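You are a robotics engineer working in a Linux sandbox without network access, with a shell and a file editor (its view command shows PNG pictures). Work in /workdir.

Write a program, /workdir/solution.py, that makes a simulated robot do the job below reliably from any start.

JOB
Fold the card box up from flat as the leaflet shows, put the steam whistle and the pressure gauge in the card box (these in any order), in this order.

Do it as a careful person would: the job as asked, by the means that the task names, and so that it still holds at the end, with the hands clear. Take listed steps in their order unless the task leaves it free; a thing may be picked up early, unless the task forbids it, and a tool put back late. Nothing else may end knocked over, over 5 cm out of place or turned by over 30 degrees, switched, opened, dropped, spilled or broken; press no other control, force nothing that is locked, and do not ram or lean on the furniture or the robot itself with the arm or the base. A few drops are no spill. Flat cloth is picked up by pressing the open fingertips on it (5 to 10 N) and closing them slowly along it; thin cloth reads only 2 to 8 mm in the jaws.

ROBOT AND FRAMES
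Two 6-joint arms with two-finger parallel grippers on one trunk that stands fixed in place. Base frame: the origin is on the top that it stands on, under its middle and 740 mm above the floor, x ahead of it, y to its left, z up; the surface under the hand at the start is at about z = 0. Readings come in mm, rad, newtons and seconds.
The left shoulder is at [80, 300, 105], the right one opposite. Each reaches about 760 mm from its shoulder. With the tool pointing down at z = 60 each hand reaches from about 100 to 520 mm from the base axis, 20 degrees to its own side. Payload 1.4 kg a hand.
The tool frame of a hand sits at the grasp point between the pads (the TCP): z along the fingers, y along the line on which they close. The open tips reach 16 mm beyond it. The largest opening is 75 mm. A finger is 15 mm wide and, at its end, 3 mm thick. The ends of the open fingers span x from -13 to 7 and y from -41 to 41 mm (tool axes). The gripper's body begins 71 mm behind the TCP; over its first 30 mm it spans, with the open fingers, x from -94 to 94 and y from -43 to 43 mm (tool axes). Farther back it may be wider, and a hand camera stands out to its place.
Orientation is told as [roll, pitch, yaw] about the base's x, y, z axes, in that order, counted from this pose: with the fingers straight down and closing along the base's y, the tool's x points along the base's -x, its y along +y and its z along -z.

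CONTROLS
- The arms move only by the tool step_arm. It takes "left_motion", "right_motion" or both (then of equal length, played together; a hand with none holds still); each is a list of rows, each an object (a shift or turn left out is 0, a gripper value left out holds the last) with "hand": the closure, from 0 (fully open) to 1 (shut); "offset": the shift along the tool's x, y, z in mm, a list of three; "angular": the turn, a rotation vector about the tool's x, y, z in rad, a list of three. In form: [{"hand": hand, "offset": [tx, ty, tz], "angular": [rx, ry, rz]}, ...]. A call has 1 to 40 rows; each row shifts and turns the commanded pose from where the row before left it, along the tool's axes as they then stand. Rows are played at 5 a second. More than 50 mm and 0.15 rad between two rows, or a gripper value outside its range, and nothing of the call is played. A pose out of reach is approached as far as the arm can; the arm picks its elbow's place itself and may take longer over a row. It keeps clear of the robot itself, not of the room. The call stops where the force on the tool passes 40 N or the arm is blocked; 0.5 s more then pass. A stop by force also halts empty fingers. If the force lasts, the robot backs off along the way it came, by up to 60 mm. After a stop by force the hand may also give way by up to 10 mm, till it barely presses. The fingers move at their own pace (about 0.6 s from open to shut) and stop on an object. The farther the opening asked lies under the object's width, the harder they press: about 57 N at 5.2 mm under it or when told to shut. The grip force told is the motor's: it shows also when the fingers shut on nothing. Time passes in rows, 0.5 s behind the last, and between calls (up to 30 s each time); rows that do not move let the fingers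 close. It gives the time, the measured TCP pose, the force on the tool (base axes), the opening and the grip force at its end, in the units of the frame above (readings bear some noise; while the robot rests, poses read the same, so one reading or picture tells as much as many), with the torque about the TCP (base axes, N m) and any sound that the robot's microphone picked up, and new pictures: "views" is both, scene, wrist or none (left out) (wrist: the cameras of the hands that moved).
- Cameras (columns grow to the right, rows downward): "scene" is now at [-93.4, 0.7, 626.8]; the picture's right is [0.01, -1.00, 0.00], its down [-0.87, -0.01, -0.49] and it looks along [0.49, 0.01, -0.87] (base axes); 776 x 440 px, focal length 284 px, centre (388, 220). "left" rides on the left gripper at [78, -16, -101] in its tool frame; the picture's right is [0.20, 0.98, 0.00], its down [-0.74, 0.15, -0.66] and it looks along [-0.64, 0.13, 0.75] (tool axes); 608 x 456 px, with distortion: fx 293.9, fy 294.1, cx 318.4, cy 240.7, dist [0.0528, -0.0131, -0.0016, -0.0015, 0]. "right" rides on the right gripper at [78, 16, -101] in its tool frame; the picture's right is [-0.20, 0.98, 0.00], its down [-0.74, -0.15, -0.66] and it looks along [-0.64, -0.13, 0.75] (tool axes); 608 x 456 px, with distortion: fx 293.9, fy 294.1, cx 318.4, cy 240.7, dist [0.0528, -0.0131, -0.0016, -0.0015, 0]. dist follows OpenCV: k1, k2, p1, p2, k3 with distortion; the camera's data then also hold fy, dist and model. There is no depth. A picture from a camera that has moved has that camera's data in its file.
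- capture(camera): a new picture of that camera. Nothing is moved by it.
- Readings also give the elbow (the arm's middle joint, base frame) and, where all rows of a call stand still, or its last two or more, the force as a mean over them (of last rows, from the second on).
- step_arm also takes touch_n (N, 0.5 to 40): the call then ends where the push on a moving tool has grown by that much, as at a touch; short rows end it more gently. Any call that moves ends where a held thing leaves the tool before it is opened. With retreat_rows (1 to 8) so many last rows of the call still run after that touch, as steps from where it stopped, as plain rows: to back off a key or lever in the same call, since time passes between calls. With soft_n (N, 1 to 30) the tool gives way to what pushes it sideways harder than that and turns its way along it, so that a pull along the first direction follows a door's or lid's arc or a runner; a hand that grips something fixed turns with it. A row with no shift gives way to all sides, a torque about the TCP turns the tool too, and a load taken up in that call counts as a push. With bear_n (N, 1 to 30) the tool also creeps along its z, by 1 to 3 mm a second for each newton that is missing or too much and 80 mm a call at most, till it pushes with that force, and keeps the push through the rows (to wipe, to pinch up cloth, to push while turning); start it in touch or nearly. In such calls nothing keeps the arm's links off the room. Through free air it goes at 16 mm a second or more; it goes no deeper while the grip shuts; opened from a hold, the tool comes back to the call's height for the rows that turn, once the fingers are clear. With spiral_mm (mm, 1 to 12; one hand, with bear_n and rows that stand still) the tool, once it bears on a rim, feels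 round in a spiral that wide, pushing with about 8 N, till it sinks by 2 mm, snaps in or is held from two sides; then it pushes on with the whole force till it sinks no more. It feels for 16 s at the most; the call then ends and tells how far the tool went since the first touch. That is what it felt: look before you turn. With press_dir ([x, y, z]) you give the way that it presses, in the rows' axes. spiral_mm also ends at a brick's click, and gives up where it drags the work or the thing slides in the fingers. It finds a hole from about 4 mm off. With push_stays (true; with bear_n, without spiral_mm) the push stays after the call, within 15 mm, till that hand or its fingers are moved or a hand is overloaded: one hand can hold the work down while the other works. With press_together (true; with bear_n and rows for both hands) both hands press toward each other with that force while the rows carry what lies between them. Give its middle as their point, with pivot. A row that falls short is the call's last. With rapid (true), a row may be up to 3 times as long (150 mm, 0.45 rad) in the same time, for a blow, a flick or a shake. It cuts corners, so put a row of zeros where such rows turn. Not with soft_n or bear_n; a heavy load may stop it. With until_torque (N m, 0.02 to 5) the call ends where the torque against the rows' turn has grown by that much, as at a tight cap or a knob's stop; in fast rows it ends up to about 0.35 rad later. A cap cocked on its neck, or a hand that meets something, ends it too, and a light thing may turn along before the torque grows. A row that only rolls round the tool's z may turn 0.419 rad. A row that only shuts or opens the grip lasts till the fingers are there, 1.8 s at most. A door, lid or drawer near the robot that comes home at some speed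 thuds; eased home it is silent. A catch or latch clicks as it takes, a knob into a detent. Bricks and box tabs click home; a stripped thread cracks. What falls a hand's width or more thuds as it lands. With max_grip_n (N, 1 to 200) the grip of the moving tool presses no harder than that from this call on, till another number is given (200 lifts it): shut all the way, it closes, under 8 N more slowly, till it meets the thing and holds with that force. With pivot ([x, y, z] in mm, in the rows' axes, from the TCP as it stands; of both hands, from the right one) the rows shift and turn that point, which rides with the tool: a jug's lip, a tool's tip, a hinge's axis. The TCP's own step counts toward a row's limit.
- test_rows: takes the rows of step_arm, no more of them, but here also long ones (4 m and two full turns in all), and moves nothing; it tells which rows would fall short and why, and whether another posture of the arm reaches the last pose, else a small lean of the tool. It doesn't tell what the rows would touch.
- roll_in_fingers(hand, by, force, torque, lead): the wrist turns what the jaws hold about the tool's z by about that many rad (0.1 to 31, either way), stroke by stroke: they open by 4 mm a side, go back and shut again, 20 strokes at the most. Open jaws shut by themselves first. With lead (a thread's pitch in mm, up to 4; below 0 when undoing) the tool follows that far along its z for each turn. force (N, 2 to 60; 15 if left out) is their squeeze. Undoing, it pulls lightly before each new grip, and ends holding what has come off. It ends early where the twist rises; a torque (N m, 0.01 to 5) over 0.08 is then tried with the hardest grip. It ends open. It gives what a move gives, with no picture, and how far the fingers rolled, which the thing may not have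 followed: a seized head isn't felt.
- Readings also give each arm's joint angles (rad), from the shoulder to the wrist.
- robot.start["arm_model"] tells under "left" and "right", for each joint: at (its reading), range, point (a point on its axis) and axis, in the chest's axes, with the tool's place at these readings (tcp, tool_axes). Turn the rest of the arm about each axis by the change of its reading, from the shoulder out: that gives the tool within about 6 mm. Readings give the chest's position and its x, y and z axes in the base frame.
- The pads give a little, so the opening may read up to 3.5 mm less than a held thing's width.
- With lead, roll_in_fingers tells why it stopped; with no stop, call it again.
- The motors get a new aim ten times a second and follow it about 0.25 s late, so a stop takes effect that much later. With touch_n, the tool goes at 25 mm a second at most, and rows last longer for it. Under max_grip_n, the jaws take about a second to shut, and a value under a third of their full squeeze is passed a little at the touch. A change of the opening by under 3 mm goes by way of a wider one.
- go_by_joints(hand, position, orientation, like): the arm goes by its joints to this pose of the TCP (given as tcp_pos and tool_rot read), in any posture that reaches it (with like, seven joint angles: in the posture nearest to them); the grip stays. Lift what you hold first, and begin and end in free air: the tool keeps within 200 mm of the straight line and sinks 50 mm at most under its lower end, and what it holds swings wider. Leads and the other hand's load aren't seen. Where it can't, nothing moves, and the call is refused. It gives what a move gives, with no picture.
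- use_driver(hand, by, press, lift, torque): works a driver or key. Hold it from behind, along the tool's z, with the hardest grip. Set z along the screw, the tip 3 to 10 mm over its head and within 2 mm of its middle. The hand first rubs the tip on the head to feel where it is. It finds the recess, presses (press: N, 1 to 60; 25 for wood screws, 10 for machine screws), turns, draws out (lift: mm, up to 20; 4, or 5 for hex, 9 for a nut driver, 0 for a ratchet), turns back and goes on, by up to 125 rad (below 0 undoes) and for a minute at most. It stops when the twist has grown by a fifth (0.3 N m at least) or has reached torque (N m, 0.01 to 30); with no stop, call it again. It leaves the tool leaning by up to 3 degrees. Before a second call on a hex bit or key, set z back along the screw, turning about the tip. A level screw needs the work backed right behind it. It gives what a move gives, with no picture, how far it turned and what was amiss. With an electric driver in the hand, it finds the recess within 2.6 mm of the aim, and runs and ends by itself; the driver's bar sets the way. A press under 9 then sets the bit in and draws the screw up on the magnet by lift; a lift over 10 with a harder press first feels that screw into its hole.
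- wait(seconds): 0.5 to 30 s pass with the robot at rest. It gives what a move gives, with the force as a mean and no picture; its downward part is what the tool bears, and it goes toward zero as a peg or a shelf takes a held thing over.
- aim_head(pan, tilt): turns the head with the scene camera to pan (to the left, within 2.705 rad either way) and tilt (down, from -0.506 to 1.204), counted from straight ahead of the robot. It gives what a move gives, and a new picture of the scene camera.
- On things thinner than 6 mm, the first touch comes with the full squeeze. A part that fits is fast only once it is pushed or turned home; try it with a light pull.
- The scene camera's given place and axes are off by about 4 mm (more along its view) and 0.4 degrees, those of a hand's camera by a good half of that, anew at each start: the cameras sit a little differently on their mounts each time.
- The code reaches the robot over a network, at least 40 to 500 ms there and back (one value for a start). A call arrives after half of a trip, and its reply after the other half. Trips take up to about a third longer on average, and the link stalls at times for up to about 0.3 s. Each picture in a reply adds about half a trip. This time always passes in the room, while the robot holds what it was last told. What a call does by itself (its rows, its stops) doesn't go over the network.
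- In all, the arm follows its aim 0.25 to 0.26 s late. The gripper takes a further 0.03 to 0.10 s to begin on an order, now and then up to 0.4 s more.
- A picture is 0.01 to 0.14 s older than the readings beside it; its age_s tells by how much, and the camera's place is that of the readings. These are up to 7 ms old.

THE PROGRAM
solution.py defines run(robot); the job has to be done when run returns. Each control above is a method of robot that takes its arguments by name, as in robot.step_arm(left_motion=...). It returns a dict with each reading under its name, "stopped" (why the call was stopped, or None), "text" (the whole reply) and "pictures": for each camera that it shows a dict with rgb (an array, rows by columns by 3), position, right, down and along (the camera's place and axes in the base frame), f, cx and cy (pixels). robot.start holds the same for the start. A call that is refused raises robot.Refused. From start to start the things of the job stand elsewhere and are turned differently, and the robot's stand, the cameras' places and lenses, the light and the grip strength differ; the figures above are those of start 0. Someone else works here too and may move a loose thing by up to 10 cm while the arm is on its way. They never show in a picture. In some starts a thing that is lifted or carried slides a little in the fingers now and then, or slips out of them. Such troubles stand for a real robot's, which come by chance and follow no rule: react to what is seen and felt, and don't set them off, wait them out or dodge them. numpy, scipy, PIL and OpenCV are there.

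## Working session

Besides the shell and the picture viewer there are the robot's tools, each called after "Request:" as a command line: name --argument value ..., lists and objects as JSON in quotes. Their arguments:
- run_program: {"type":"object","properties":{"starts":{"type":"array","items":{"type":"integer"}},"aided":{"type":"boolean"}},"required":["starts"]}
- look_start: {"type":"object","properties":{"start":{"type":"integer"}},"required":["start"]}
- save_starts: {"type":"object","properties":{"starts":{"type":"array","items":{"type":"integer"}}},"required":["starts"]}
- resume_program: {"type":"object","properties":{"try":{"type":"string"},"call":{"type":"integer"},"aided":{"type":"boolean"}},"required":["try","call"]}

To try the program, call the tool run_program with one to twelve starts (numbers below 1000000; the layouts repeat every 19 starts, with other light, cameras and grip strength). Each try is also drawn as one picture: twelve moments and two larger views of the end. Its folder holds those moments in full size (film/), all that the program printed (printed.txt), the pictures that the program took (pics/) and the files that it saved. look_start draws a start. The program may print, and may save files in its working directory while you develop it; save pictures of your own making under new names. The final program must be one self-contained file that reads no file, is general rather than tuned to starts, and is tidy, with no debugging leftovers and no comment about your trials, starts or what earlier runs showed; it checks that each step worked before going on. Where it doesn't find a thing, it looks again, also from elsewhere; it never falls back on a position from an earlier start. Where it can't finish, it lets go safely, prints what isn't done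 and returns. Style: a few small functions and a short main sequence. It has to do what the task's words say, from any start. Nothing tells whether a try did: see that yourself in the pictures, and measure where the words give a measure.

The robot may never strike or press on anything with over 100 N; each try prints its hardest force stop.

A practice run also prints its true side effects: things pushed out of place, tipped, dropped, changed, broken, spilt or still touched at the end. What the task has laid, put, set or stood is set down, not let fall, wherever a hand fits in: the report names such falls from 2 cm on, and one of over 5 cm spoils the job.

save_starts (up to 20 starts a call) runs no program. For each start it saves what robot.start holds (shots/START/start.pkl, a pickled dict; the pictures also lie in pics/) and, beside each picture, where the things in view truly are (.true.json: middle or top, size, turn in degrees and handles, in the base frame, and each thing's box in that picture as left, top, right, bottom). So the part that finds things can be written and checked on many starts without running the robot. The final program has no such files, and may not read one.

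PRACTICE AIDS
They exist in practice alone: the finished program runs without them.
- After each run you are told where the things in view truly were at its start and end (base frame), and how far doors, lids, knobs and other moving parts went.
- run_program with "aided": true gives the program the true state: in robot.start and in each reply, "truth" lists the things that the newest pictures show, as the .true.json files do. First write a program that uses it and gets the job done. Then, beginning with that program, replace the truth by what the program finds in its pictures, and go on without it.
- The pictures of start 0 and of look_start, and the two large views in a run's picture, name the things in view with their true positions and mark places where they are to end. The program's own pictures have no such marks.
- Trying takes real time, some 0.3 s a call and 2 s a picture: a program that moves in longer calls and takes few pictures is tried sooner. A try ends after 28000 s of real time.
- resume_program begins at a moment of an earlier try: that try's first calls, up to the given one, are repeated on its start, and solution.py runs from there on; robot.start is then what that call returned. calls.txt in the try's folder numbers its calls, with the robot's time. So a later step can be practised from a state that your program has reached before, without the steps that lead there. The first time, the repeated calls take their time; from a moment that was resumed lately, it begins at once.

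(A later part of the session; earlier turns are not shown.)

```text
truly, at the start (base frame, mm): card box middle [155.0, -22.0, 2.0], turned 88.0 degrees; steam whistle middle [284.0, -208.0, 14.0], turned 123.0 degrees; card box inside top [151.0, -22.0, 3.0], turned 88.0 degrees; pressure gauge middle [293.0, 293.0, 12.0], turned 81.0 degrees; card box left front ear middle [234.0, -143.0, 2.0], turned to 0.0 degrees (shut 90.0, open 0.0); card box right front ear middle [244.0, 91.0, 2.0], turned to 0.0 degrees (shut 90.0, open 0.0); card box left inner wall middle [148.0, -194.0, 2.0], turned to 0.0 degrees (shut 90.0, open 0.0); card box right inner wall middle [162.0, 149.0, 2.0], turned to 0.0 degrees (shut 90.0, open 0.0); card box left wall top middle [149.0, -167.0, 2.0], turned to 0.0 degrees (shut 90.0, open 0.0); card box right wall top middle [161.0, 122.0, 2.0], turned to 0.0 degrees (shut 90.0, open 0.0); card box left outer wall middle [150.0, -140.0, 2.0], turned to 0.0 degrees (shut 90.0, open 0.0); card box right outer wall middle [160.0, 95.0, 2.0], turned to 0.0 degrees (shut 90.0, open 0.0); card box front wall middle [241.0, -26.0, 2.0], turned to 0.0 degrees (shut 90.0, open 0.0); card box left back ear middle [66.0, -136.0, 2.0], turned to 0.0 degrees (shut 90.0, open 0.0); card box right back ear middle [76.0, 98.0, 2.0], turned to 0.0 degrees (shut 90.0, open 0.0); card box back wall middle [69.0, -19.0, 2.0], turned to 0.0 degrees (shut 90.0, open 0.0)
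truly, at the end (base frame, mm): card box middle [249.0, 15.0, 1.0], turned 89.0 degrees; steam whistle middle [275.0, 13.0, 17.0], turned 179.0 degrees; card box inside top [245.0, 15.0, 3.0], turned 89.0 degrees; pressure gauge middle [229.0, 10.0, 14.0], turned 23.0 degrees; card box right wall top middle [250.0, 105.0, 49.0], turned to 93.1 degrees (shut 90.0, open 0.0); card box right outer wall middle [250.0, 108.0, 26.0], turned to 89.4 degrees (shut 90.0, open 0.0); card box right inner wall middle [250.0, 101.0, 26.0], turned to 86.0 degrees (shut 90.0, open 0.0); card box left wall top middle [248.0, -75.0, 49.0], turned to 91.8 degrees (shut 90.0, open 0.0); card box left outer wall middle [248.0, -79.0, 26.0], turned to 89.4 degrees (shut 90.0, open 0.0); card box left inner wall middle [248.0, -72.0, 26.0], turned to 87.3 degrees (shut 90.0, open 0.0); card box front wall middle [312.0, 14.0, 26.0], turned to 88.3 degrees (shut 90.0, open 0.0); card box back wall middle [188.0, 15.0, 26.0], turned to 90.3 degrees (shut 90.0, open 0.0)
truly, parts that move: card box left front ear turns from 90 (shut) to 0 (open) degrees: 0 at the start, -73.1 to 158.5 on the way, 89.5 at the end; card box right front ear turns from 90 (shut) to 0 (open) degrees: 0 at the start, -73.1 to 164.8 on the way, 89.5 at the end; card box left inner wall turns from 90 (shut) to 0 (open) degrees: 0 at the start, 0 to 109.2 on the way, 87.3 at the end; card box right inner wall turns from 90 (shut) to 0 (open) degrees: 0 at the start, -0.3 to 111.5 on the way, 86 at the end; card box left wall top turns from 90 (shut) to 0 (open) degrees: 0 at the start, -1.3 to 98.4 on the way, 91.8 at the end; card box right wall top turns from 90 (shut) to 0 (open) degrees: 0 at the start, 0 to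 99 on the way, 93.1 at the end; card box left outer wall turns from 90 (shut) to 0 (open) degrees: 0 at the start, -0.2 to 90.6 on the way, 89.4 at the end; card box right outer wall turns from 90 (shut) to 0 (open) degrees: 0 at the start, -0.2 to 92.2 on the way, 89.4 at the end

start 107: the program ran to its end; ended at 932 s after 445 calls; force stops 0; side effects: none; picture: runs/054_start107/film.png
truly, at the start (base frame, mm): card box middle [315.0, -48.0, 2.0], turned -81.0 degrees; steam whistle middle [347.0, 215.0, 14.0], turned -134.0 degrees; card box inside top [319.0, -48.0, 3.0], turned -81.0 degrees; pressure gauge middle [471.0, -187.0, 12.0], turned -78.0 degrees; card box right inner wall middle [342.0, -218.0, 2.0], turned to 0.0 degrees (shut 90.0, open 0.0); card box right wall top middle [338.0, -191.0, 2.0], turned to 0.0 degrees (shut 90.0, open 0.0); card box right outer wall middle [333.0, -164.0, 2.0], turned to 0.0 degrees (shut 90.0, open 0.0); card box right back ear middle [416.0, -150.0, 2.0], turned to 0.0 degrees (shut 90.0, open 0.0); card box right front ear middle [250.0, -177.0, 2.0], turned to 0.0 degrees (shut 90.0, open 0.0); card box left inner wall middle [288.0, 121.0, 2.0], turned to 0.0 degrees (shut 90.0, open 0.0); card box left back ear middle [380.0, 80.0, 2.0], turned to 0.0 degrees (shut 90.0, open 0.0); box leaflet middle [554.0, 96.0, 133.0], turned -97.0 degrees; card box left wall top middle [292.0, 95.0, 2.0], turned to 0.0 degrees (shut 90.0, open 0.0); card box left outer wall middle [296.0, 68.0, 2.0], turned to 0.0 degrees (shut 90.0, open 0.0); card box back wall middle [399.0, -35.0, 2.0], turned to 0.0 degrees (shut 90.0, open 0.0); card box front wall middle [230.0, -62.0, 2.0],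 turned to 0.0 degrees (shut 90.0, open 0.0)
truly, at the end (base frame, mm): card box middle [254.0, 0.0, 1.0], turned -89.0 degrees; steam whistle middle [282.0, 6.0, 17.0], turned -178.0 degrees; card box inside top [258.0, 0.0, 3.0], turned -89.0 degrees; pressure gauge middle [224.0, -12.0, 14.0], turned -23.0 degrees; card box right wall top middle [255.0, -90.0, 49.0], turned to 93.3 degrees (shut 90.0, open 0.0); card box right outer wall middle [255.0, -93.0, 26.0], turned to 89.4 degrees (shut 90.0, open 0.0); card box right back ear middle [289.0, -90.0, 24.0], turned to 89.5 degrees (shut 90.0, open 0.0); card box left wall top middle [253.0, 90.0, 49.0], turned to 93.3 degrees (shut 90.0, open 0.0); card box right inner wall middle [255.0, -86.0, 25.0], turned to 85.8 degrees (shut 90.0, open 0.0); card box right front ear middle [220.0, -90.0, 24.0], turned to 89.5 degrees (shut 90.0, open 0.0); card box left outer wall middle [253.0, 94.0, 26.0], turned to 89.4 degrees (shut 90.0, open 0.0); card box left back ear middle [287.0, 90.0, 24.0], turned to 89.5 degrees (shut 90.0, open 0.0); card box left inner wall middle [253.0, 86.0, 25.0], turned to 85.9 degrees (shut 90.0, open 0.0); card box back wall middle [315.0, 1.0, 26.0], turned to 90.8 degrees (shut 90.0, open 0.0); card box front wall middle [192.0, -1.0, 26.0], turned to 90.0 degrees (shut 90.0, open 0.0); box leaflet middle [554.0, 96.0, 133.0], turned -97.0 degrees
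truly, parts that move: card box right inner wall turns from 90 (shut) to 0 (open) degrees: 0 at the start, 0 to 111.1 on the way, 85.8 at the end; card box right wall top turns from 90 (shut) to 0 (open) degrees: 0 at the start, -0.5 to 98.9 on the way, 93.3 at the end; card box right outer wall turns from 90 (shut) to 0 (open) degrees: 0 at the start, -0.2 to 90.6 on the way, 89.4 at the end; card box right back ear turns from 90 (shut) to 0 (open) degrees: 0 at the start, -78.7 to 162.8 on the way, 89.5 at the end; card box right front ear turns from 90 (shut) to 0 (open) degrees: 0 at the start, -78.4 to 162 on the way, 89.5 at the end; card box left inner wall turns from 90 (shut) to 0 (open) degrees: 0 at the start, -0.1 to 110.8 on the way, 85.9 at the end; card box left back ear turns from 90 (shut) to 0 (open) degrees: 0 at the start, -77.4 to 164.5 on the way, 89.5 at the end; card box left wall top turns from 90 (shut) to 0 (open) degrees: 0 at the start, -0.1 to 99.3 on the way, 93.3 at the end

start 108: the program ran to its end; ended at 854 s after 458 calls; force stops 0; side effects: none; picture: runs/054_start108/film.png
truly, at the start (base frame, mm): card box middle [237.0, 11.0, 2.0], turned 97.0 degrees; steam whistle middle [372.0, 417.0, 14.0], turned 135.0 degrees; card box inside top [234.0, 11.0, 3.0], turned 97.0 degrees; pressure gauge middle [183.0, -227.0, 12.0], turned -135.0 degrees; card box right front ear middle [306.0, 138.0, 2.0], turned to 0.0 degrees (shut 90.0, open 0.0); card box left inner wall middle [260.0, -159.0, 2.0], turned to 0.0 degrees (shut 90.0, open 0.0); box leaflet middle [587.0, 146.0, 133.0], turned -80.0 degrees; card box left front ear middle [336.0, -94.0, 2.0], turned to 0.0 degrees (shut 90.0,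 open 0.0); card box right inner wall middle [215.0, 181.0, 2.0], turned to 0.0 degrees (shut 90.0, open 0.0); card box left wall top middle [256.0, -133.0, 2.0], turned to 0.0 degrees (shut 90.0, open 0.0); card box right wall top middle [219.0, 155.0, 2.0], turned to 0.0 degrees (shut 90.0, open 0.0); card box left outer wall middle [253.0, -105.0, 2.0], turned to 0.0 degrees (shut 90.0, open 0.0); card box right outer wall middle [222.0, 128.0, 2.0], turned to 0.0 degrees (shut 90.0, open 0.0); card box front wall middle [322.0, 22.0, 2.0], turned to 0.0 degrees (shut 90.0, open 0.0); card box left back ear middle [169.0, -116.0, 2.0], turned to 0.0 degrees (shut 90.0, open 0.0); card box right back ear middle [139.0, 116.0, 2.0], turned to 0.0 degrees (shut 90.0, open 0.0)
truly, at the end (base frame, mm): card box middle [261.0, -2.0, 1.0], turned 91.0 degrees; steam whistle middle [237.0, -1.0, 17.0], turned 1.0 degrees; card box inside top [257.0, -2.0, 3.0], turned 91.0 degrees; pressure gauge middle [287.0, -9.0, 14.0], turned 26.0 degrees; card box left wall top middle [263.0, -93.0, 49.0], turned to 93.5 degrees (shut 90.0, open 0.0); card box left outer wall middle [263.0, -96.0, 26.0], turned to 89.4 degrees (shut 90.0, open 0.0); card box right wall top middle [259.0, 88.0, 49.0], turned to 93.4 degrees (shut 90.0, open 0.0); card box left inner wall middle [263.0, -89.0, 25.0], turned to 85.7 degrees (shut 90.0, open 0.0); card box left back ear middle [228.0, -93.0, 24.0], turned to 89.5 degrees (shut 90.0, open 0.0); card box right inner wall middle [259.0, 84.0, 25.0], turned to 85.7 degrees (shut 90.0, open 0.0); card box front wall middle [322.0, -1.0, 26.0], turned to 90.5 degrees (shut 90.0, open 0.0); card box back wall middle [199.0, -4.0, 26.0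], turned to 89.5 degrees (shut 90.0, open 0.0); box leaflet middle [587.0, 146.0, 133.0], turned -80.0 degrees
truly, parts that move: card box right front ear turns from 90 (shut) to 0 (open) degrees: 0 at the start, -78.2 to 162.9 on the way, 89.5 at the end; card box left inner wall turns from 90 (shut) to 0 (open) degrees: 0 at the start, -0.3 to 111 on the way, 85.7 at the end; card box left front ear turns from 90 (shut) to 0 (open) degrees: 0 at the start, -78.2 to 161.9 on the way, 89.5 at the end; card box right inner wall turns from 90 (shut) to 0 (open) degrees: 0 at the start, -0.3 to 110.3 on the way, 85.7 at the end; card box left wall top turns from 90 (shut) to 0 (open) degrees: 0 at the start, 0 to 99.1 on the way, 93.5 at the end; card box right wall top turns from 90 (shut) to 0 (open) degrees: 0 at the start, 0 to 98.5 on the way, 93.4 at the end; card box left outer wall turns from 90 (shut) to 0 (open) degrees: 0 at the start, -0.2 to 90.6 on the way, 89.4 at the end; card box right outer wall turns from 90 (shut) to 0 (open) degrees: 0 at the start, -0.2 to 90.9 on the way, 89.4 at the end

start 109: the program ran to its end; ended at 869 s after 487 calls; force stops 1, the hardest at 40 N; side effects: none; picture: runs/054_start109/film.png
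truly, at the start (base frame, mm): card box middle [260.0, 81.0, 2.0], turned 125.0 degrees; steam whistle middle [446.0, 265.0, 14.0], turned 82.0 degrees; card box inside top [256.0, 78.0, 3.0], turned 125.0 degrees; pressure gauge middle [199.0, -224.0, 12.0], turned -82.0 degrees; card box right front ear middle [261.0, 225.0, 2.0], turned to 0.0 degrees (shut 90.0, open 0.0); card box front wall middle [330.0, 130.0, 2.0], turned to 0.0 degrees (shut 90.0, open 0.0); card box left inner wall middle [359.0, -60.0, 2.0], turned to 0.0 degrees (shut 90.0, open 0.0); card box right outer wall middle [192.0, 176.0, 2.0], turned to 0.0 degrees (shut 90.0, open 0.0); card box right wall top middle [176.0, 199.0, 2.0], turned to 0.0 degrees (shut 90.0, open 0.0); card box right inner wall middle [161.0, 221.0, 2.0], turned to 0.0 degrees (shut 90.0, open 0.0); card box left front ear middle [396.0, 34.0, 2.0], turned to 0.0 degrees (shut 90.0, open 0.0); card box left wall top middle [343.0, -38.0, 2.0], turned to 0.0 degrees (shut 90.0, open 0.0); card box left back ear middle [258.0, -64.0, 2.0], turned to 0.0 degrees (shut 90.0, open 0.0); box leaflet middle [570.0, -34.0, 133.0], turned -71.0 degrees; card box left outer wall middle [328.0, -15.0, 2.0], turned to 0.0 degrees (shut 90.0, open 0.0); card box right back ear middle [123.0, 127.0, 2.0], turned to 0.0 degrees (shut 90.0, open 0.0)
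truly, at the end (base frame, mm): card box middle [254.0, 0.0, 1.0], turned 87.0 degrees; steam whistle middle [233.0, 0.0, 17.0], turned -3.0 degrees; card box inside top [250.0, 0.0, 3.0], turned 87.0 degrees; pressure gauge middle [273.0, -35.0, 14.0], turned -24.0 degrees; card box right wall top middle [258.0, 90.0, 49.0], turned to 93.4 degrees (shut 90.0, open 0.0); card box left wall top middle [249.0, -90.0, 49.0], turned to 93.3 degrees (shut 90.0, open 0.0); card box right outer wall middle [258.0, 94.0, 26.0], turned to 89.4 degrees (shut 90.0, open 0.0); card box right front ear middle [293.0, 88.0, 25.0], turned to 89.5 degrees (shut 90.0, open 0.0); card box left front ear middle [284.0, -92.0, 25.0], turned to 89.5 degrees (shut 90.0, open 0.0); card box left outer wall middle [249.0, -93.0, 26.0], turned to 89.4 degrees (shut 90.0, open 0.0); card box right inner wall middle [258.0, 86.0, 25.0], turned to 85.7 degrees (shut 90.0, open 0.0); card box left inner wall middle [249.0, -86.0, 25.0], turned to 85.8 degrees (shut 90.0, open 0.0); card box left back ear middle [214.0, -88.0, 25.0], turned to 89.5 degrees (shut 90.0, open 0.0); card box front wall middle [315.0, -3.0, 26.0], turned to 89.0 degrees (shut 90.0, open 0.0); card box back wall middle [192.0, 3.0, 26.0], turned to 89.3 degrees (shut 90.0, open 0.0); box leaflet middle [570.0, -34.0, 133.0], turned -71.0 degrees
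truly, parts that move: card box right front ear turns from 90 (shut) to 0 (open) degrees: 0 at the start, -77.3 to 167.3 on the way, 89.5 at the end; card box front wall turns from 90 (shut) to 0 (open) degrees: 0 at the start, 0 to 160.7 on the way, 89 at the end; card box left inner wall turns from 90 (shut) to 0 (open) degrees: 0 at the start, -0.1 to 111 on the way, 85.8 at the end; card box right outer wall turns from 90 (shut) to 0 (open) degrees: 0 at the start, -0.2 to 91.2 on the way, 89.4 at the end; card box right wall top turns from 90 (shut) to 0 (open) degrees: 0 at the start, -0.3 to 98.7 on the way, 93.4 at the end; card box right inner wall turns from 90 (shut) to 0 (open) degrees: 0 at the start, 0 to 110.6 on the way, 85.7 at the end; card box left front ear turns from 90 (shut) to 0 (open) degrees: 0 at the start, -77.3 to 161 on the way, 89.5 at the end; card box left wall top turns from 90 (shut) to 0 (open) degrees: 0 at the start, -0.4 to 98.6 on the way, 93.3 at the end

start 110: the program ran to its end; ended at 933 s after 466 calls; force stops 0; side effects: none; picture: runs/054_start110/film.png
truly, at the start (base frame, mm): card box middle [233.0, 8.0, 2.0], turned 107.0 degrees; steam whistle middle [365.0, 311.0, 14.0], turned -45.0 degrees; card box inside top [229.0, 7.0, 3.0], turned 107.0 degrees; pressure gauge middle [310.0, -278.0, 12.0], turned -6.0 degrees; card box left inner wall middle [283.0, -156.0, 2.0], turned to 0.0 degrees (shut 90.0, open 0.0); box leaflet middle [488.0, -70.0, 133.0], turned -92.0 degrees; card box left wall top middle [275.0, -130.0, 2.0], turned to 0.0 degrees (shut 90.0, open 0.0); card box left front ear middle [347.0, -79.0, 2.0], turned to 0.0 degrees (shut 90.0, open 0.0); card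 box left outer wall middle [267.0, -104.0, 2.0], turned to 0.0 degrees (shut 90.0, open 0.0); card box right front ear middle [280.0, 145.0, 2.0], turned to 0.0 degrees (shut 90.0, open 0.0); card box left back ear middle [186.0, -128.0, 2.0], turned to 0.0 degrees (shut 90.0, open 0.0); card box right inner wall middle [183.0, 173.0, 2.0], turned to 0.0 degrees (shut 90.0, open 0.0); card box right wall top middle [191.0, 147.0, 2.0], turned to 0.0 degrees (shut 90.0, open 0.0); card box right outer wall middle [199.0, 121.0, 2.0], turned to 0.0 degrees (shut 90.0, open 0.0); card box front wall middle [315.0, 33.0, 2.0], turned to 0.0 degrees (shut 90.0, open 0.0); card box back wall middle [151.0, -17.0, 2.0], turned to 0.0 degrees (shut 90.0, open 0.0)
truly, at the end (base frame, mm): card box middle [249.0, 8.0, 1.0], turned 89.0 degrees; steam whistle middle [223.0, 12.0, 17.0], turned 180.0 degrees; card box inside top [245.0, 8.0, 3.0], turned 89.0 degrees; pressure gauge middle [270.0, 1.0, 14.0], turned -18.0 degrees; card box right wall top middle [251.0, 98.0, 49.0], turned to 93.3 degrees (shut 90.0, open 0.0); card box right outer wall middle [251.0, 101.0, 26.0], turned to 89.4 degrees (shut 90.0, open 0.0); card box left wall top middle [248.0, -83.0, 49.0], turned to 89.9 degrees (shut 90.0, open 0.0); card box right inner wall middle [251.0, 94.0, 25.0], turned to 85.9 degrees (shut 90.0, open 0.0); card box left outer wall middle [248.0, -86.0, 26.0], turned to 89.4 degrees (shut 90.0, open 0.0); card box left inner wall middle [248.0, -79.0, 26.0], turned to 89.3 degrees (shut 90.0, open 0.0); card box left back ear middle [213.0, -82.0, 24.0], turned to 89.5 degrees (shut 90.0, open 0.0); box leaflet middle [488.0, -70.0, 133.0], turned -92.0 degrees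; card box front wall middle [311.0, 6.0, 26.0], turned to 90.0 degrees (shut 90.0, open 0.0); card box back wall middle [188.0, 9.0, 26.0], turned to 89.6 degrees (shut 90.0, open 0.0)
truly, parts that move: card box left inner wall turns from 90 (shut) to 0 (open) degrees: 0 at the start, -0.2 to 110.5 on the way, 89.3 at the end; card box left wall top turns from 90 (shut) to 0 (open) degrees: 0 at the start, 0 to 98.6 on the way, 89.9 at the end; card box left front ear turns from 90 (shut) to 0 (open) degrees: 0 at the start, -77.6 to 162.5 on the way, 89.5 at the end; card box left outer wall turns from 90 (shut) to 0 (open) degrees: 0 at the start, -0.2 to 90.6 on the way, 89.4 at the end; card box right front ear turns from 90 (shut) to 0 (open) degrees: 0 at the start, -77.6 to 158.3 on the way, 89.5 at the end; card box left back ear turns from 90 (shut) to 0 (open) degrees: 0 at the start, -78.3 to 160 on the way, 89.5 at the end; card box right inner wall turns from 90 (shut) to 0 (open) degrees: 0 at the start, 0 to 110.9 on the way, 85.9 at the end; card box right wall top turns from 90 (shut) to 0 (open) degrees: 0 at the start, -1.4 to 98.7 on the way, 93.3 at the end

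start 111: the program ran to its end; ended at 901 s after 470 calls; force stops 0; side effects: none; picture: runs/054_start111/film.png
truly, at the start (base frame, mm): card box middle [217.0, 136.0, 2.0], turned 79.0 degrees; steam whistle middle [312.0, 404.0, 14.0], turned 113.0 degrees; card box inside top [213.0, 137.0, 3.0], turned 79.0 degrees; pressure gauge middle [332.0, -162.0, 12.0], turned -3.0 degrees; card box right front ear middle [323.0, 234.0, 2.0], turned to 0.0 degrees (shut 90.0, open 0.0); box leaflet middle [497.0, 149.0, 133.0], turned -90.0 degrees; card box right inner wall middle [251.0, 305.0, 2.0], turned to 0.0 degrees (shut 90.0, open 0.0); card box right wall top middle [246.0, 278.0, 2.0], turned to 0.0 degrees (shut 90.0, open 0.0); card box right outer wall middle [240.0, 251.0, 2.0], turned to 0.0 degrees (shut 90.0, open 0.0); card box front wall middle [301.0, 120.0, 2.0], turned to 0.0 degrees (shut 90.0, open 0.0); card box right back ear middle [157.0, 267.0, 2.0], turned to 0.0 degrees (shut 90.0, open 0.0); card box back wall middle [133.0, 153.0, 2.0], turned to 0.0 degrees (shut 90.0, open 0.0); card box left front ear middle [277.0, 5.0, 2.0], turned to 0.0 degrees (shut 90.0, open 0.0); card box left inner wall middle [184.0, -32.0, 2.0], turned to 0.0 degrees (shut 90.0, open 0.0); card box left outer wall middle [195.0, 21.0, 2.0], turned to 0.0 degrees (shut 90.0, open 0.0); card box left wall top middle [189.0, -6.0, 2.0], turned to 0.0 degrees (shut 90.0, open 0.0)
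truly, at the end (base frame, mm): card box middle [248.0, -1.0, 1.0], turned 85.0 degrees; steam whistle middle [274.0, 2.0, 17.0], turned -2.0 degrees; card box inside top [244.0, -1.0, 3.0], turned 85.0 degrees; pressure gauge middle [219.0, -10.0, 14.0], turned -26.0 degrees; card box left front ear middle [275.0, -94.0, 24.0], turned to 89.5 degrees (shut 90.0, open 0.0); card box left wall top middle [241.0, -91.0, 50.0], turned to 85.7 degrees (shut 90.0, open 0.0); card box right wall top middle [256.0, 89.0, 49.0], turned to 93.0 degrees (shut 90.0, open 0.0); card box left outer wall middle [240.0, -95.0, 26.0], turned to 89.4 degrees (shut 90.0, open 0.0); card box right outer wall middle [256.0, 92.0, 26.0], turned to 89.4 degrees (shut 90.0, open 0.0); card box left inner wall middle [241.0, -87.0, 26.0], turned to 93.4 degrees (shut 90.0, open 0.0); card box right inner wall middle [255.0, 85.0, 26.0], turned to 86.1 degrees (shut 90.0, open 0.0); box leaflet middle [497.0, 149.0, 133.0], turned -90.0 degrees; card box left back ear middle [206.0, -88.0, 24.0], turned to 89.5 degrees (shut 90.0, open 0.0); card box front wall middle [309.0, -6.0, 26.0], turned to 90.7 degrees (shut 90.0, open 0.0); card box back wall middle [187.0, 4.0, 26.0], turned to 90.3 degrees (shut 90.0, open 0.0)
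truly, parts that move: card box right front ear turns from 90 (shut) to 0 (open) degrees: 0 at the start, -77.7 to 162.9 on the way, 89.5 at the end; card box right inner wall turns from 90 (shut) to 0 (open) degrees: 0 at the start, 0 to 110.7 on the way, 86.1 at the end; card box right wall top turns from 90 (shut) to 0 (open) degrees: 0 at the start, -0.5 to 99.1 on the way, 93 at the end; card box right outer wall turns from 90 (shut) to 0 (open) degrees: 0 at the start, -0.2 to 91.4 on the way, 89.4 at the end; card box front wall turns from 90 (shut) to 0 (open) degrees: 0 at the start, 0 to 160.8 on the way, 90.7 at the end; card box right back ear turns from 90 (shut) to 0 (open) degrees: 0 at the start, -78.8 to 159.5 on the way, 89.5 at the end; card box back wall turns from 90 (shut) to 0 (open) degrees: 0 at the start, 0 to 161.2 on the way, 90.3 at the end; card box left front ear turns from 90 (shut) to 0 (open) degrees: 0 at the start, -77.7 to 158.8 on the way, 89.5 at the end
```

```bash
cd /workdir; cmp solution.py dev/final_v1.py && echo same; wc solution.py; ls runs | tail -15; for d in runs/054_start*; do echo "== $d"; cat $d/printed.txt; wc -l $d/calls.txt; done
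```

```text
same
 1712 10797 86288 solution.py
053_start77
053_start78
053_start79
054_start100
054_start101
054_start102
054_start103
054_start104
054_start105
054_start106
054_start107
054_start108
054_start109
054_start110
054_start111
== runs/054_start100
445 runs/054_start100/calls.txt
== runs/054_start101
543 runs/054_start101/calls.txt
== runs/054_start102
497 runs/054_start102/calls.txt
== runs/054_start103
450 runs/054_start103/calls.txt
== runs/054_start104
449 runs/054_start104/calls.txt
== runs/054_start105
466 runs/054_start105/calls.txt
== runs/054_start106
464 runs/054_start106/calls.txt
== runs/054_start107
445 runs/054_start107/calls.txt
== runs/054_start108
458 runs/054_start108/calls.txt
== runs/054_start109
487 runs/054_start109/calls.txt
== runs/054_start110
466 runs/054_start110/calls.txt
== runs/054_start111
470 runs/054_start111/calls.txt
```

```bash
cd /workdir; cat solution.py | head -500
```

```text
"""Fold a roll-end card box up from flat, then put the steam whistle and the pressure gauge in it.

The blank is followed by fitting its edges in the cameras' pictures, which also shows what the arms misread.
Things that lie in the way are set aside, and the blank is slid to where both arms reach its creases. Then the long
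walls are stood up, the ears folded in, and each end is rolled over its ears till the tabs click into the floor.
Every stroke is checked by sight or feel, and repeated where it fell short.
"""
import contextlib
import copy
import functools
import itertools
import re

import cv2
import numpy as np
from scipy.spatial.transform import Rotation

# Lengths are in mm and forces in N. Angles are in rad, except fold angles and
# hand attitudes, which are in degrees.
LEFT, RIGHT = 1, -1
NAME = {LEFT: "left", RIGHT: "right"}
UP = np.array([0.0, 0.0, 1.0])
TOOL_DOWN = np.diag([-1.0, 1.0, -1.0])


class Trouble(Exception):
    """A step that could not be brought to its end."""


class Moved(Trouble):
    """Something was found, but not where the step needs it."""


def vec(*values):
    return np.array(values, float)


def turn(vector):
    return cv2.Rodrigues(np.asarray(vector, float))[0]


def turn_vector(matrix):
    return Rotation.from_matrix(matrix).as_rotvec()


def attitude(yaw, pitch=0.0, roll=0.0):
    """Tool axes: yaw is where the fingers' sloping side points, pitch leans the tips that way."""
    return Rotation.from_euler("xyz", [roll, -pitch, yaw], degrees=True).as_matrix() @ TOOL_DOWN


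def heading_of(tool):
    return np.degrees(np.arctan2(-tool[1, 0], -tool[0, 0]))


def by_cost(choice):
    return choice[0]


def wrap(angle, period=2 * np.pi):
    return (angle + period / 2) % period - period / 2


class Camera:
    """A picture and the place that it was taken from."""

    def __init__(self, picture, position=None, axes=None):
        self.rgb = picture["rgb"]
        self.position = np.array(picture["position"], float) if position is None else position
        self.axes = np.array([picture[k] for k in ("right", "down", "along")], float) if axes is None else axes
        self.focal = vec(picture["f"], picture.get("fy", picture["f"]))
        self.centre = vec(picture["cx"], picture["cy"])
        self.dist = np.array(picture.get("dist", [0] * 5), float)

    def project(self, points):
        local = (np.asarray(points, float) - self.position) @ self.axes.T
        depth = np.maximum(local[..., 2], 1.0)
        x, y = local[..., 0] / depth, local[..., 1] / depth
        k1, k2, p1, p2 = self.dist[:4]
        r2 = np.minimum(x * x + y * y, 2.5)
        gain = 1 + k1 * r2 + k2 * r2 * r2
        bent = np.stack([x * gain + 2 * p1 * x * y + p2 * (r2 + 2 * x * x),
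                         y * gain + 2 * p2 * x * y + p1 * (r2 + 2 * y * y)], -1)
        return np.where(local[..., 2:] > 5, np.clip(bent, -9, 9) * self.focal + self.centre, -1e4)

    def inside(self, pixels, margin=4):
        size = np.array(self.rgb.shape[1::-1])
        return ((pixels > margin) & (pixels < size - 1 - margin)).all(-1)


# ---------------------------------------------------------------- arms

JOINTS = [0, 1, 3, 4, 5, 6]
STIFFNESS = vec(80, 80, 80, 10, 10, 10) * 1000      # N mm per rad
FRICTION_LAG = np.radians([0.25, 0.58, 0.54, 0.33, 0.48, 0.43])
OPENING = 75.0
TIP = vec(0, 0, 16)                                 # middle of the fingertips' end, tool axes


class Arm:
    """Kinematics of one arm, with what it reads and what it was last told."""

    def __init__(self, start, side):
        self.side, self.name = side, NAME[side]
        model = start["arm_model"][self.name]
        chest, origin = np.array(start["chest axes"]).T, np.array(start["chest position"])
        self.home = np.array(model["at"])[JOINTS]
        self.range = np.array(model["range"])[JOINTS]
        self.points = np.array(model["point"])[JOINTS] @ chest.T + origin
        axes = np.array(model["axis"])[JOINTS] @ chest.T
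        self.axes = axes / np.linalg.norm(axes, axis=1, keepdims=True)
        self.tcp = chest @ model["tcp"] + origin
        self.tool = Rotation.from_matrix(chest @ np.array(model["tool_axes"]).T).as_matrix()
        self.aim, self.meant = self.home.copy(), self.home.copy()
        self.lag, self.trim = np.zeros(6), np.zeros(6)
        self.gap, self.load, self.adrift = OPENING, np.zeros((2, 3)), False
        self.read(start)
        (tcp, tool), camera = self.chain(self.joints)[:2], Camera(start["pictures"][self.name])
        self.mount, self.mount_checked = ((camera.position - tcp) @ tool, camera.axes @ tool), False

    def chain(self, joints):
        """TCP, tool axes, and a point and the axis of every joint."""
        rotation, shift, points, axes = np.eye(3), np.zeros(3), [], []
        for point, axis, angle in zip(self.points, self.axes, joints - self.home):
            points.append(rotation @ point + shift)
            axes.append(rotation @ axis)
            step = turn(axis * angle)
            shift = shift + rotation @ (point - step @ point)
            rotation = rotation @ step
        return rotation @ self.tcp + shift, rotation @ self.tool, np.array(points), np.array(axes)

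    def tip(self, joints):
        tcp, tool = self.chain(joints)[:2]
        return tcp + tool @ TIP, tool

    def solve(self, tip, tool, joints, limits):
        """Joint angles for a pose of the fingertips, and the miss. At a joint's limit the tool's attitude yields."""
        for _ in range(30):
            tcp, now, points, axes = self.chain(joints)
            here = tcp + now @ TIP
            error = np.r_[tip - here, turn_vector(tool @ now.T)]
            jacobian, free = np.r_[np.cross(axes, here - points).T, axes.T], np.ones(6, bool)
            for weight in (vec(1, 1, 1, 100, 100, 100), vec(1, 1, 1, 30, 30, 30)):
                scaled = jacobian * free * weight[:, None]
                step = np.linalg.solve(scaled.T @ scaled + 9 * np.eye(6), scaled.T @ (error * weight))
                free &= np.where(step > 0, joints < limits[:, 1], joints > limits[:, 0])
                if free.all():
                    break
            if np.abs(step).max() < 2e-4:
                break
            joints = np.clip(joints + step * min(1, 0.4 / np.abs(step).max()), *limits.T)
        return joints, np.linalg.norm(error * vec(1, 1, 1, 30, 30, 30))

    def give(self, joints, force, torque=(0, 0, 0)):
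        """How far the soft joints must be led for the fingertips to push with a force."""
        tcp, tool, points, axes = self.chain(joints)
        return (np.cross(axes, tcp + tool @ TIP - points) @ force + axes @ torque) / STIFFNESS

    def read(self, reply):
        self.joints = np.array(reply[self.name + "_joint angles"])[JOINTS]
        self.width = reply[self.name + "_width"]

    def lead(self, joints, slack, force, torque):
        """The aim that brings the joints, against their friction and softness, to these angles under this load."""
        step = joints - self.meant
        self.lag = np.clip(self.lag + 3 * step, -FRICTION_LAG, FRICTION_LAG)
        self.trim = self.trim * np.exp(-np.abs(step).max() / 0.3)
        self.meant, self.load = joints, np.array([force, torque])
        return np.clip(joints + self.lag + self.trim + self.give(joints + slack, force, torque), *(self.range + (0.02, -0.02)).T)

    def let_be(self, aim):
        """After a call that was cut short at an aim, go on from the readings."""
        self.meant, self.aim, self.adrift = self.joints.copy(), aim.copy(), True
        self.lag, self.trim, self.load = np.zeros(6), np.zeros(6), np.zeros((2, 3))

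    def rows_needed(self, aim):
        (p0, r0), (p1, r1) = self.chain(self.aim)[:2], self.chain(aim)[:2]
        return 1 + int(max(np.linalg.norm(p1 - p0) / 45, np.linalg.norm(turn_vector(r0.T @ r1)) / 0.14))

    def row_to(self, aim, gap):
        (p0, r0), (p1, r1) = self.chain(self.aim)[:2], self.chain(aim)[:2]
        self.aim, self.gap = aim, gap
        return {"offset": (r0.T @ (p1 - p0)).tolist(), "angular": turn_vector(r0.T @ r1).tolist(),
                "hand": float(np.clip(1 - gap / OPENING, 0, 1))}


def finger_rims(width):
    """Points along the long edges of both fingers, in tool axes."""
    sections = np.array([(-72, -94, 27), (-42, -52, 17), (-20, -32, 8), (14, -4, 3)])
    return np.array([(x, side * (width / 2 + y), z) for z in np.arange(14, -72, -2) for side in (1, -1)
                     for x in (7, np.interp(z, *sections.T[:2])) for y in (0, np.interp(z, *sections.T[::2]))])


def hand_hulls(width):
    """Convex pieces of a hand in tool axes, the two fingers' first."""
    hulls = []
    for sections in ([(14, -4, 3), (-20, -32, 8)], [(-20, -32, 8), (-42, -52, 17), (-72, -94, 27)]):
        for side in (1, -1):
            hulls.append([(x, side * (width / 2 + y), z) for z, back, thick in sections
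                          for x in (7, back) for y in (0, thick)])
    hulls.append([(x, y, z) for x in (8, -96) for y in (-50, 50) for z in (-70, -106)])
    hulls.append([(x, y, z) for x in (-12, -78) for y in (-32, 32) for z in (-106, -225)])
    hulls.append([(x, y, z) for x in (0, 108) for y in (-30, 30) for z in (-96, -132)])
    return [np.array(hull, float) for hull in hulls]


# ---------------------------------------------------------------- the blank
# The box's own frame: origin under the floor's middle, x across, y along, z up.

THICK = 3.0
HALF_WIDTH, HALF_LENGTH = 61.5, 93.2
WALL_EDGE, EAR_CREASE, TOP_CREASE, INNER_CREASE, INNER_EDGE = 109.5, 90.0, 141.3, 148.0, 194.3
NEAR, FAR = -1, 1
WALLS = [("wall", s) for s in (NEAR, FAR)]
EARS = [("ear", s, t) for t in (LEFT, RIGHT) for s in (NEAR, FAR)]
ENDS = [(part, t) for t in (LEFT, RIGHT) for part in ("outer", "top", "inner")]
HINGES = WALLS + EARS + ENDS
PANELS = ["floor"] + HINGES


def describe(panel):
    """A panel's parent, a point and the axis of its crease, its outline and its cut edges, all laid flat."""
    if panel == "floor":
        outline = [(s * HALF_WIDTH, t * HALF_LENGTH) for s, t in ((1, 1), (-1, 1), (-1, -1), (1, -1))]
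        slot = [(19.5, 84.5), (19.5, 89.1), (45.2, 89.1), (45.2, 84.5), (19.5, 84.5)]
        cuts = [(vec(*slot[::s * t][i]) * (s, t), vec(*slot[::s * t][i + 1]) * (s, t))
                for s in (1, -1) for t in (1, -1) for i in range(4)]
        return None, None, None, np.array(outline), cuts
    kind, s, t = panel[0], panel[1], panel[-1]
    if kind == "wall":
        parent, mirror, cut = "floor", (s, 1), [1]
        outline = [(HALF_WIDTH, -EAR_CREASE), (WALL_EDGE, -EAR_CREASE), (WALL_EDGE, EAR_CREASE), (HALF_WIDTH, EAR_CREASE)]
    elif kind == "ear":
        parent, mirror, cut = ("wall", s), (s, t), [1, 2, 3, 5]
        outline = [(64.9, EAR_CREASE), (107.5, EAR_CREASE), (105.4, 122.4), (91.6, 147.5), (68, 147.5), (64.9, 143.5)]
    else:
        parent, mirror, cut, y0, y1, x0, x1 = {
            "outer": ("floor", (1, t), [1, 3], HALF_LENGTH, TOP_CREASE, 63, 63),
            "top": (("outer", t), (1, t), [], TOP_CREASE, INNER_CREASE, 59.1, 58.7),
            "inner": (("top", t), (1, t), [1, 2, 3], INNER_CREASE, INNER_EDGE, 58.7, 55.9)}[kind]
        outline = [(-x0, y0), (x0, y0), (x1, y1), (-x1, y1)]
    cuts = [(outline[i], outline[(i + 1) % len(outline)]) for i in cut]
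    if kind == "inner":
        tab = INNER_EDGE + 3.1
        cuts[1:2] = [((a, y), (b, y)) for a, b, y in ((55.9, 46, INNER_EDGE), (41, 24, tab), (18, -18, INNER_EDGE),
                                                     (-24, -41, tab), (-46, -55.9, INNER_EDGE))]
    cuts = [(vec(*a) * mirror, vec(*b) * mirror)[::mirror[0] * mirror[1]] for a, b in cuts]
    outline = (np.array(outline, float) * mirror)[::mirror[0] * mirror[1]]
    if kind == "wall":
        return parent, vec(s * HALF_WIDTH, 0, THICK / 2), vec(0, -s, 0), outline, cuts
    return parent, vec(0, np.abs(outline[:, 1]).min() * t, THICK / 2), vec(t, 0, 0), outline, cuts


SHAPE = {panel: describe(panel) for panel in PANELS}


def edge_samples(spacing=4.0):
    """Points along the cut edges and the creases that fold to ridges: panel number, place, direction, and whether on a ridge."""
    samples = []
    for number, panel in enumerate(PANELS):
        _, point, axis, outline, cuts = SHAPE[panel]
        edges = [(a, b, 0) for a, b in cuts]
        if panel[0] in ("wall", "outer", "top"):
            outward = 0.8 * vec(axis[1], -axis[0])
            edges += [(a + outward, b + outward, 1) for a, b in zip(outline, np.roll(outline, -1, 0))
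                      if abs(((a + b) / 2 - point[:2]) @ outward) < 0.01]
        for a, b, ridge in edges:
            length = np.linalg.norm(b - a)
            count = max(1, int(length / spacing))
            samples += [(number, *(a + (b - a) * (i + 0.5) / count), *((b - a) / length), ridge) for i in range(count)]
    samples = np.array(samples)
    return samples[:, 0].astype(int), samples[:, 1:3], samples[:, 3:5], samples[:, 5] > 0


EDGE_PANEL, EDGE_POINT, EDGE_ALONG, EDGE_RIDGE = edge_samples()


def carried_by(panel):
    return [] if panel == "floor" else [panel] + carried_by(SHAPE[panel][0])


CARRIES = np.array([[hinge in carried_by(panel) for hinge in HINGES] for panel in PANELS])


def panel_frames(folds, rotation=np.eye(3), origin=np.zeros(3)):
    """For every panel the turn and shift that take it from the flat blank to its place."""
    frames = {"floor": (rotation, origin)}
    for panel in HINGES:
        parent, point, axis = SHAPE[panel][:3]
        bend, (rotation, origin) = turn(axis * np.radians(folds.get(panel, 0))), frames[parent]
        frames[panel] = rotation @ bend, origin + rotation @ (point - bend @ point)
    return frames


def panel_hulls(frames):
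    """Points around every panel."""
    hulls = []
    for panel, (rotation, origin) in frames.items():
        outline = SHAPE[panel][3]
        rim = np.linspace(outline, np.roll(outline, -1, 0), 6, endpoint=False).reshape(-1, 2)
        hulls.append(np.concatenate([rim @ rotation[:, :2].T + origin + z * rotation[:, 2] for z in (0, THICK)]))
    return hulls


def beyond(outline, points):
    """How far points lie outside a convex outline."""
    along = np.roll(outline, -1, 0) - outline
    along /= np.linalg.norm(along, axis=1, keepdims=True)
    offset = points[..., None, :2] - outline
    return (along[:, 1] * offset[..., 0] - along[:, 0] * offset[..., 1]).max(-1)


def hidden(frames, eye, points, owners):
    """Which points lie behind another panel, seen from the eye."""
    covered = np.zeros(len(points), bool)
    for number, panel in enumerate(PANELS):
        rotation, origin = frames[panel]
        start = (eye - origin) @ rotation - UP * THICK / 2
        end = (points - origin) @ rotation - UP * THICK / 2
        crosses = (end[:, 2] * np.sign(start[2]) < -1) & (owners != number)
        share = start[2] / np.where(crosses, start[2] - end[:, 2], 1)
        covered |= crosses & (beyond(SHAPE[panel][3], start + (end - start) * share[:, None]) < 2)
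    return covered


# ---------------------------------------------------------------- seeing the box

BOX, FOLDS, HEAD = slice(0, 3), slice(3, 15), slice(27, 33)
SLACK = {LEFT: slice(15, 21), RIGHT: slice(21, 27)}


def card_coloured(rgb):
    red, green, blue = np.moveaxis(np.asarray(rgb, np.float32), -1, 0)
    return (red - green > 0.06 * red) & (green > blue) & (red > 30)


def table_coloured(rgb):
    red, green, blue = np.moveaxis(np.asarray(rgb, np.float32), -1, 0)
    return (green - red > 0.025 * green) & (green - blue > -0.02 * green) & (green - np.minimum(red, blue) > 0.09 * green + 1)


def colour_cast(pixels):
    """A camera's gain for each colour, from pixels that mostly show the grey robot."""
    grey = pixels[~table_coloured(pixels) & (pixels.max(1) > 25) & (pixels.max(1) < 245)]
    cast = np.clip(np.median(grey / grey[:, 1:2], 0), 0.8, 1.2) if len(grey) else np.ones(3)
    return (cast / cast.max()).astype(np.float32)


def silhouette(camera, hulls, margin):
    mask = np.zeros(camera.rgb.shape[:2], np.uint8)
    for pixels in map(camera.project, hulls):
        pixels = pixels[pixels[:, 0] > -9999]
        if len(pixels) > 2:
            cv2.fillConvexPoly(mask, cv2.convexHull(pixels.round().astype(np.int32)), 1)
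    return cv2.dilate(mask, np.ones((2 * margin + 1,) * 2, np.uint8)) > 0


def steepest_fall(values, strength, steps, reach):
    """Along each line of values: the place of the strongest fall within reach, and its strength."""
    score = np.minimum(strength, 0.5) * np.exp(-0.5 * (steps / reach[:, None]) ** 2) + 0.2 * strength
    best, rows = np.argmax(score * (np.abs(steps) <= reach[:, None]), 1), np.arange(len(values))
    slope = np.pad(values[:, 5:-7] - values[:, 7:-5], ((0, 0), (1, 1)), constant_values=-1e3)
    for _ in range(3):
        best = best + np.argmax([slope[rows, best + k] for k in range(3)], 0) - 1
    before, peak, after = (slope[rows, best + k] for k in range(3))
    shift = np.clip(0.25 * (before - after) / np.minimum(before - 2 * peak + after, -1e-6), -0.25, 0.25)
    return steps[best] + shift, strength[rows, best] > 0.13


def find_edges(image, pixels, normals, rims, reach):
    """For every pixel, how far along its normal the card's face darkens and the table begins, and whether they do."""
    steps = np.arange(-reach.max() - 3, reach.max() + 3.01, 0.5)
    side = normals[:, None, ::-1] * (1, -1)

    def colours(shift):
        line = pixels[:, None] + (steps + shift[:, None])[..., None] * normals[:, None]
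        return sum(cv2.remap(image, (line + k * side).astype(np.float32), None, cv2.INTER_LINEAR,
                             borderMode=cv2.BORDER_REPLICATE) for k in (-1, 0, 1)) / 3

    face, rim = colours(0 * rims), colours(rims)
    red, warmth = face[..., 0], rim[..., 0] - rim[..., 1]
    darkening = (red[:, 4:-8] - red[:, 8:-4]) / (red[:, 4:-8] + 20) * card_coloured(face[:, :-12])
    greening = (warmth[:, 4:-8] - warmth[:, 8:-4]) / (warmth[:, :-12] - warmth[:, 12:] + 10).clip(10)
    greening *= card_coloured(rim[:, :-12]) & table_coloured(rim[:, 12:])
    return np.swapaxes([steepest_fall(values, strength, steps[6:-6], reach)
                        for values, strength in ((red, darkening), (warmth, greening))], 0, 1)


class World:
    """A Kalman estimate of the box's place, its folds, and what the arms and the head misread."""

    def __init__(self, arms):
        self.arms, self.casts = arms, {}
        self.state = np.zeros(33)
        self.cover = np.diag(np.r_[8, 8, 0.05, [0.01] * 12, [np.radians(3)] * 12, [3] * 3, [0.006] * 3] ** 2)

    def doubt(self, part, spread):
        index = np.arange(len(self.state))[part]
        self.cover[index, index] += np.square(spread)

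    def fold(self, hinge):
        return self.state[FOLDS][HINGES.index(hinge)]

    def assume(self, part, value, spread):
        self.state[part] = value
        self.cover[part, :] = self.cover[:, part] = 0
        self.doubt(part, spread)

    def expect(self, folds):
        for hinge, angle in folds.items():
            self.assume(FOLDS.start + HINGES.index(hinge), angle, 11 if hinge in EARS else 7)

    def touch(self, arm, height):
        """Take in that an arm's fingertips are at a known height."""
        joints = self.true_joints(arm)
        tip, (_, _, points, axes) = arm.tip(joints)[0], arm.chain(joints)
        gain = np.zeros(len(self.state))
        gain[SLACK[arm.side]] = np.cross(axes, tip - points)[:, 2]
        share = self.cover @ gain / (gain @ self.cover @ gain + 1)
        self.state += share * (height - tip[2])
        self.cover -= np.outer(share, gain @ self.cover)

    def frame(self, state=None):
        x, y, yaw = (self.state if state is None else state)[BOX]
        return turn(UP * yaw), vec(x, y, 0)

    def panels(self, state=None):
        state = self.state if state is None else state
        return panel_frames(dict(zip(HINGES, state[FOLDS])), *self.frame(state))

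    def true_joints(self, arm, state=None):
        return arm.joints + (self.state if state is None else state)[SLACK[arm.side]]

    def camera(self, picture, arm, state=None):
        state = self.state if state is None else state
        if arm is None:
            given, error = Camera(picture), state[HEAD]
            return Camera(picture, given.position + error[:3] @ given.axes, given.axes @ turn(error[3:] @ given.axes).T)
        tcp, tool = arm.chain(self.true_joints(arm, state))[:2]
        return Camera(picture, tcp + tool @ arm.mount[0], arm.mount[1] @ tool.T)

    def robot_hulls(self, viewer):
        """The convex pieces of the robot that may stand in a camera's way."""
        hulls, cube = [], 42 * np.r_[np.eye(3), -np.eye(3)]
        for arm in self.arms.values():
            tcp, tool, points, _ = arm.chain(self.true_joints(arm))
            hand = [hull @ tool.T + tcp for hull in hand_hulls(arm.width)]
            hulls += hand[:4] if arm is viewer else hand + [np.r_[a + cube, b + cube] for a, b in zip(points[:4], points[1:5])]
        return hulls

    def edges_in_view(self, camera, arm, state):
        """The edges that a camera should see: pixels, normals, and how they shift with the state."""
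        frames = self.panels(state)
        rotation = np.array([frames[p][0] for p in PANELS])[EDGE_PANEL]
        origin = np.array([frames[p][1] for p in PANELS])[EDGE_PANEL]
        place = np.einsum("nij,nj->ni", rotation[..., :2], EDGE_POINT) + origin
        sight = camera.position - place
        facing = (sight * rotation[..., 2]).sum(1) / np.linalg.norm(sight, axis=1)
        place += rotation[..., 2] * THICK * (facing > 0)[:, None]
        back = place - rotation[..., 2] * THICK * np.sign(facing)[:, None]
        pixels = camera.project(place)
        sharp = ~EDGE_RIDGE | (facing < 0) & (np.r_[0, self.state[FOLDS]][EDGE_PANEL] > 60)
        keep = np.flatnonzero(camera.inside(pixels) & (np.abs(facing) > 0.1) & sharp)
        keep = keep[~hidden(frames, camera.position, place[keep], EDGE_PANEL[keep])]
        place, pixels, rotation = place[keep], pixels[keep], rotation[keep]
        shift = np.stack([camera.project(place + 0.1 * axis) - pixels for axis in np.eye(3)], -1) / 0.1
        along = np.einsum("nai,nij,nj->na", shift, rotation[..., :2], EDGE_ALONG[keep])
        out = np.einsum("nai,nij,nj->na", shift, rotation[..., :2], EDGE_ALONG[keep, ::-1] * (1, -1))
        normals = along[:, ::-1] * (1, -1) / np.maximum(np.linalg.norm(along, axis=1, keepdims=True), 1e-9)
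        normals *= np.sign((normals * out).sum(1))[:, None]
        gain = np.einsum("na,nai->ni", normals, shift)
        rims = np.maximum((gain * (back[keep] - place)).sum(1), 0) * ~EDGE_RIDGE[keep]

        def about(points, axes):
            return np.einsum("ni,nki->nk", gain, np.cross(axes, place[:, None] - points))

        jacobian = np.zeros((len(keep), len(state)))
        jacobian[:, BOX] = np.c_[gain[:, :2], about(frames["floor"][1][None], UP[None])]
        creases = np.array([(frames[h][0] @ SHAPE[h][1] + frames[h][1], frames[h][0] @ SHAPE[h][2]) for h in HINGES])
        jacobian[:, FOLDS] = np.radians(about(creases[:, 0], creases[:, 1])) * CARRIES[EDGE_PANEL[keep]]
        if arm is None:
            jacobian[:, HEAD] = -np.c_[gain @ camera.axes.T, about(camera.position[None], camera.axes)]
        else:
            jacobian[:, SLACK[arm.side]] = -about(*arm.chain(self.true_joints(arm, state))[2:])
        return pixels, normals, rims, jacobian

    def fit(self, views):
        """Fit the state to the card's edges in the views. Gives it, its covariance, and the edges matched and missed."""
        state, prior = self.state.copy(), np.linalg.inv(self.cover)
        for limit in (40, 28, 18, 12, 8, 5, 3, 2.5, 2.5):
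            found = []
            for view in views:
                pixels, normals, rims, jacobian = self.edges_in_view(self.camera(view.picture, view.arm, state), view.arm, state)
                if len(pixels):
                    reach = np.clip(2.5 * np.sqrt(((jacobian @ self.cover) * jacobian).sum(1)), 2.5, limit)
                    offset, good = find_edges(view.image, pixels, normals, rims, reach)
                    good = (good > 0) & view.clear(pixels + normals * offset[..., None])
                    found.append((offset.T, good.T, jacobian, reach[:, None] / 4 + (0, 0.4), view.clear(pixels)))
            if not found:
                return self.state, self.cover, 0, 0
            offset, good, jacobian, scale, clear = (np.concatenate(part) for part in zip(*found))
```

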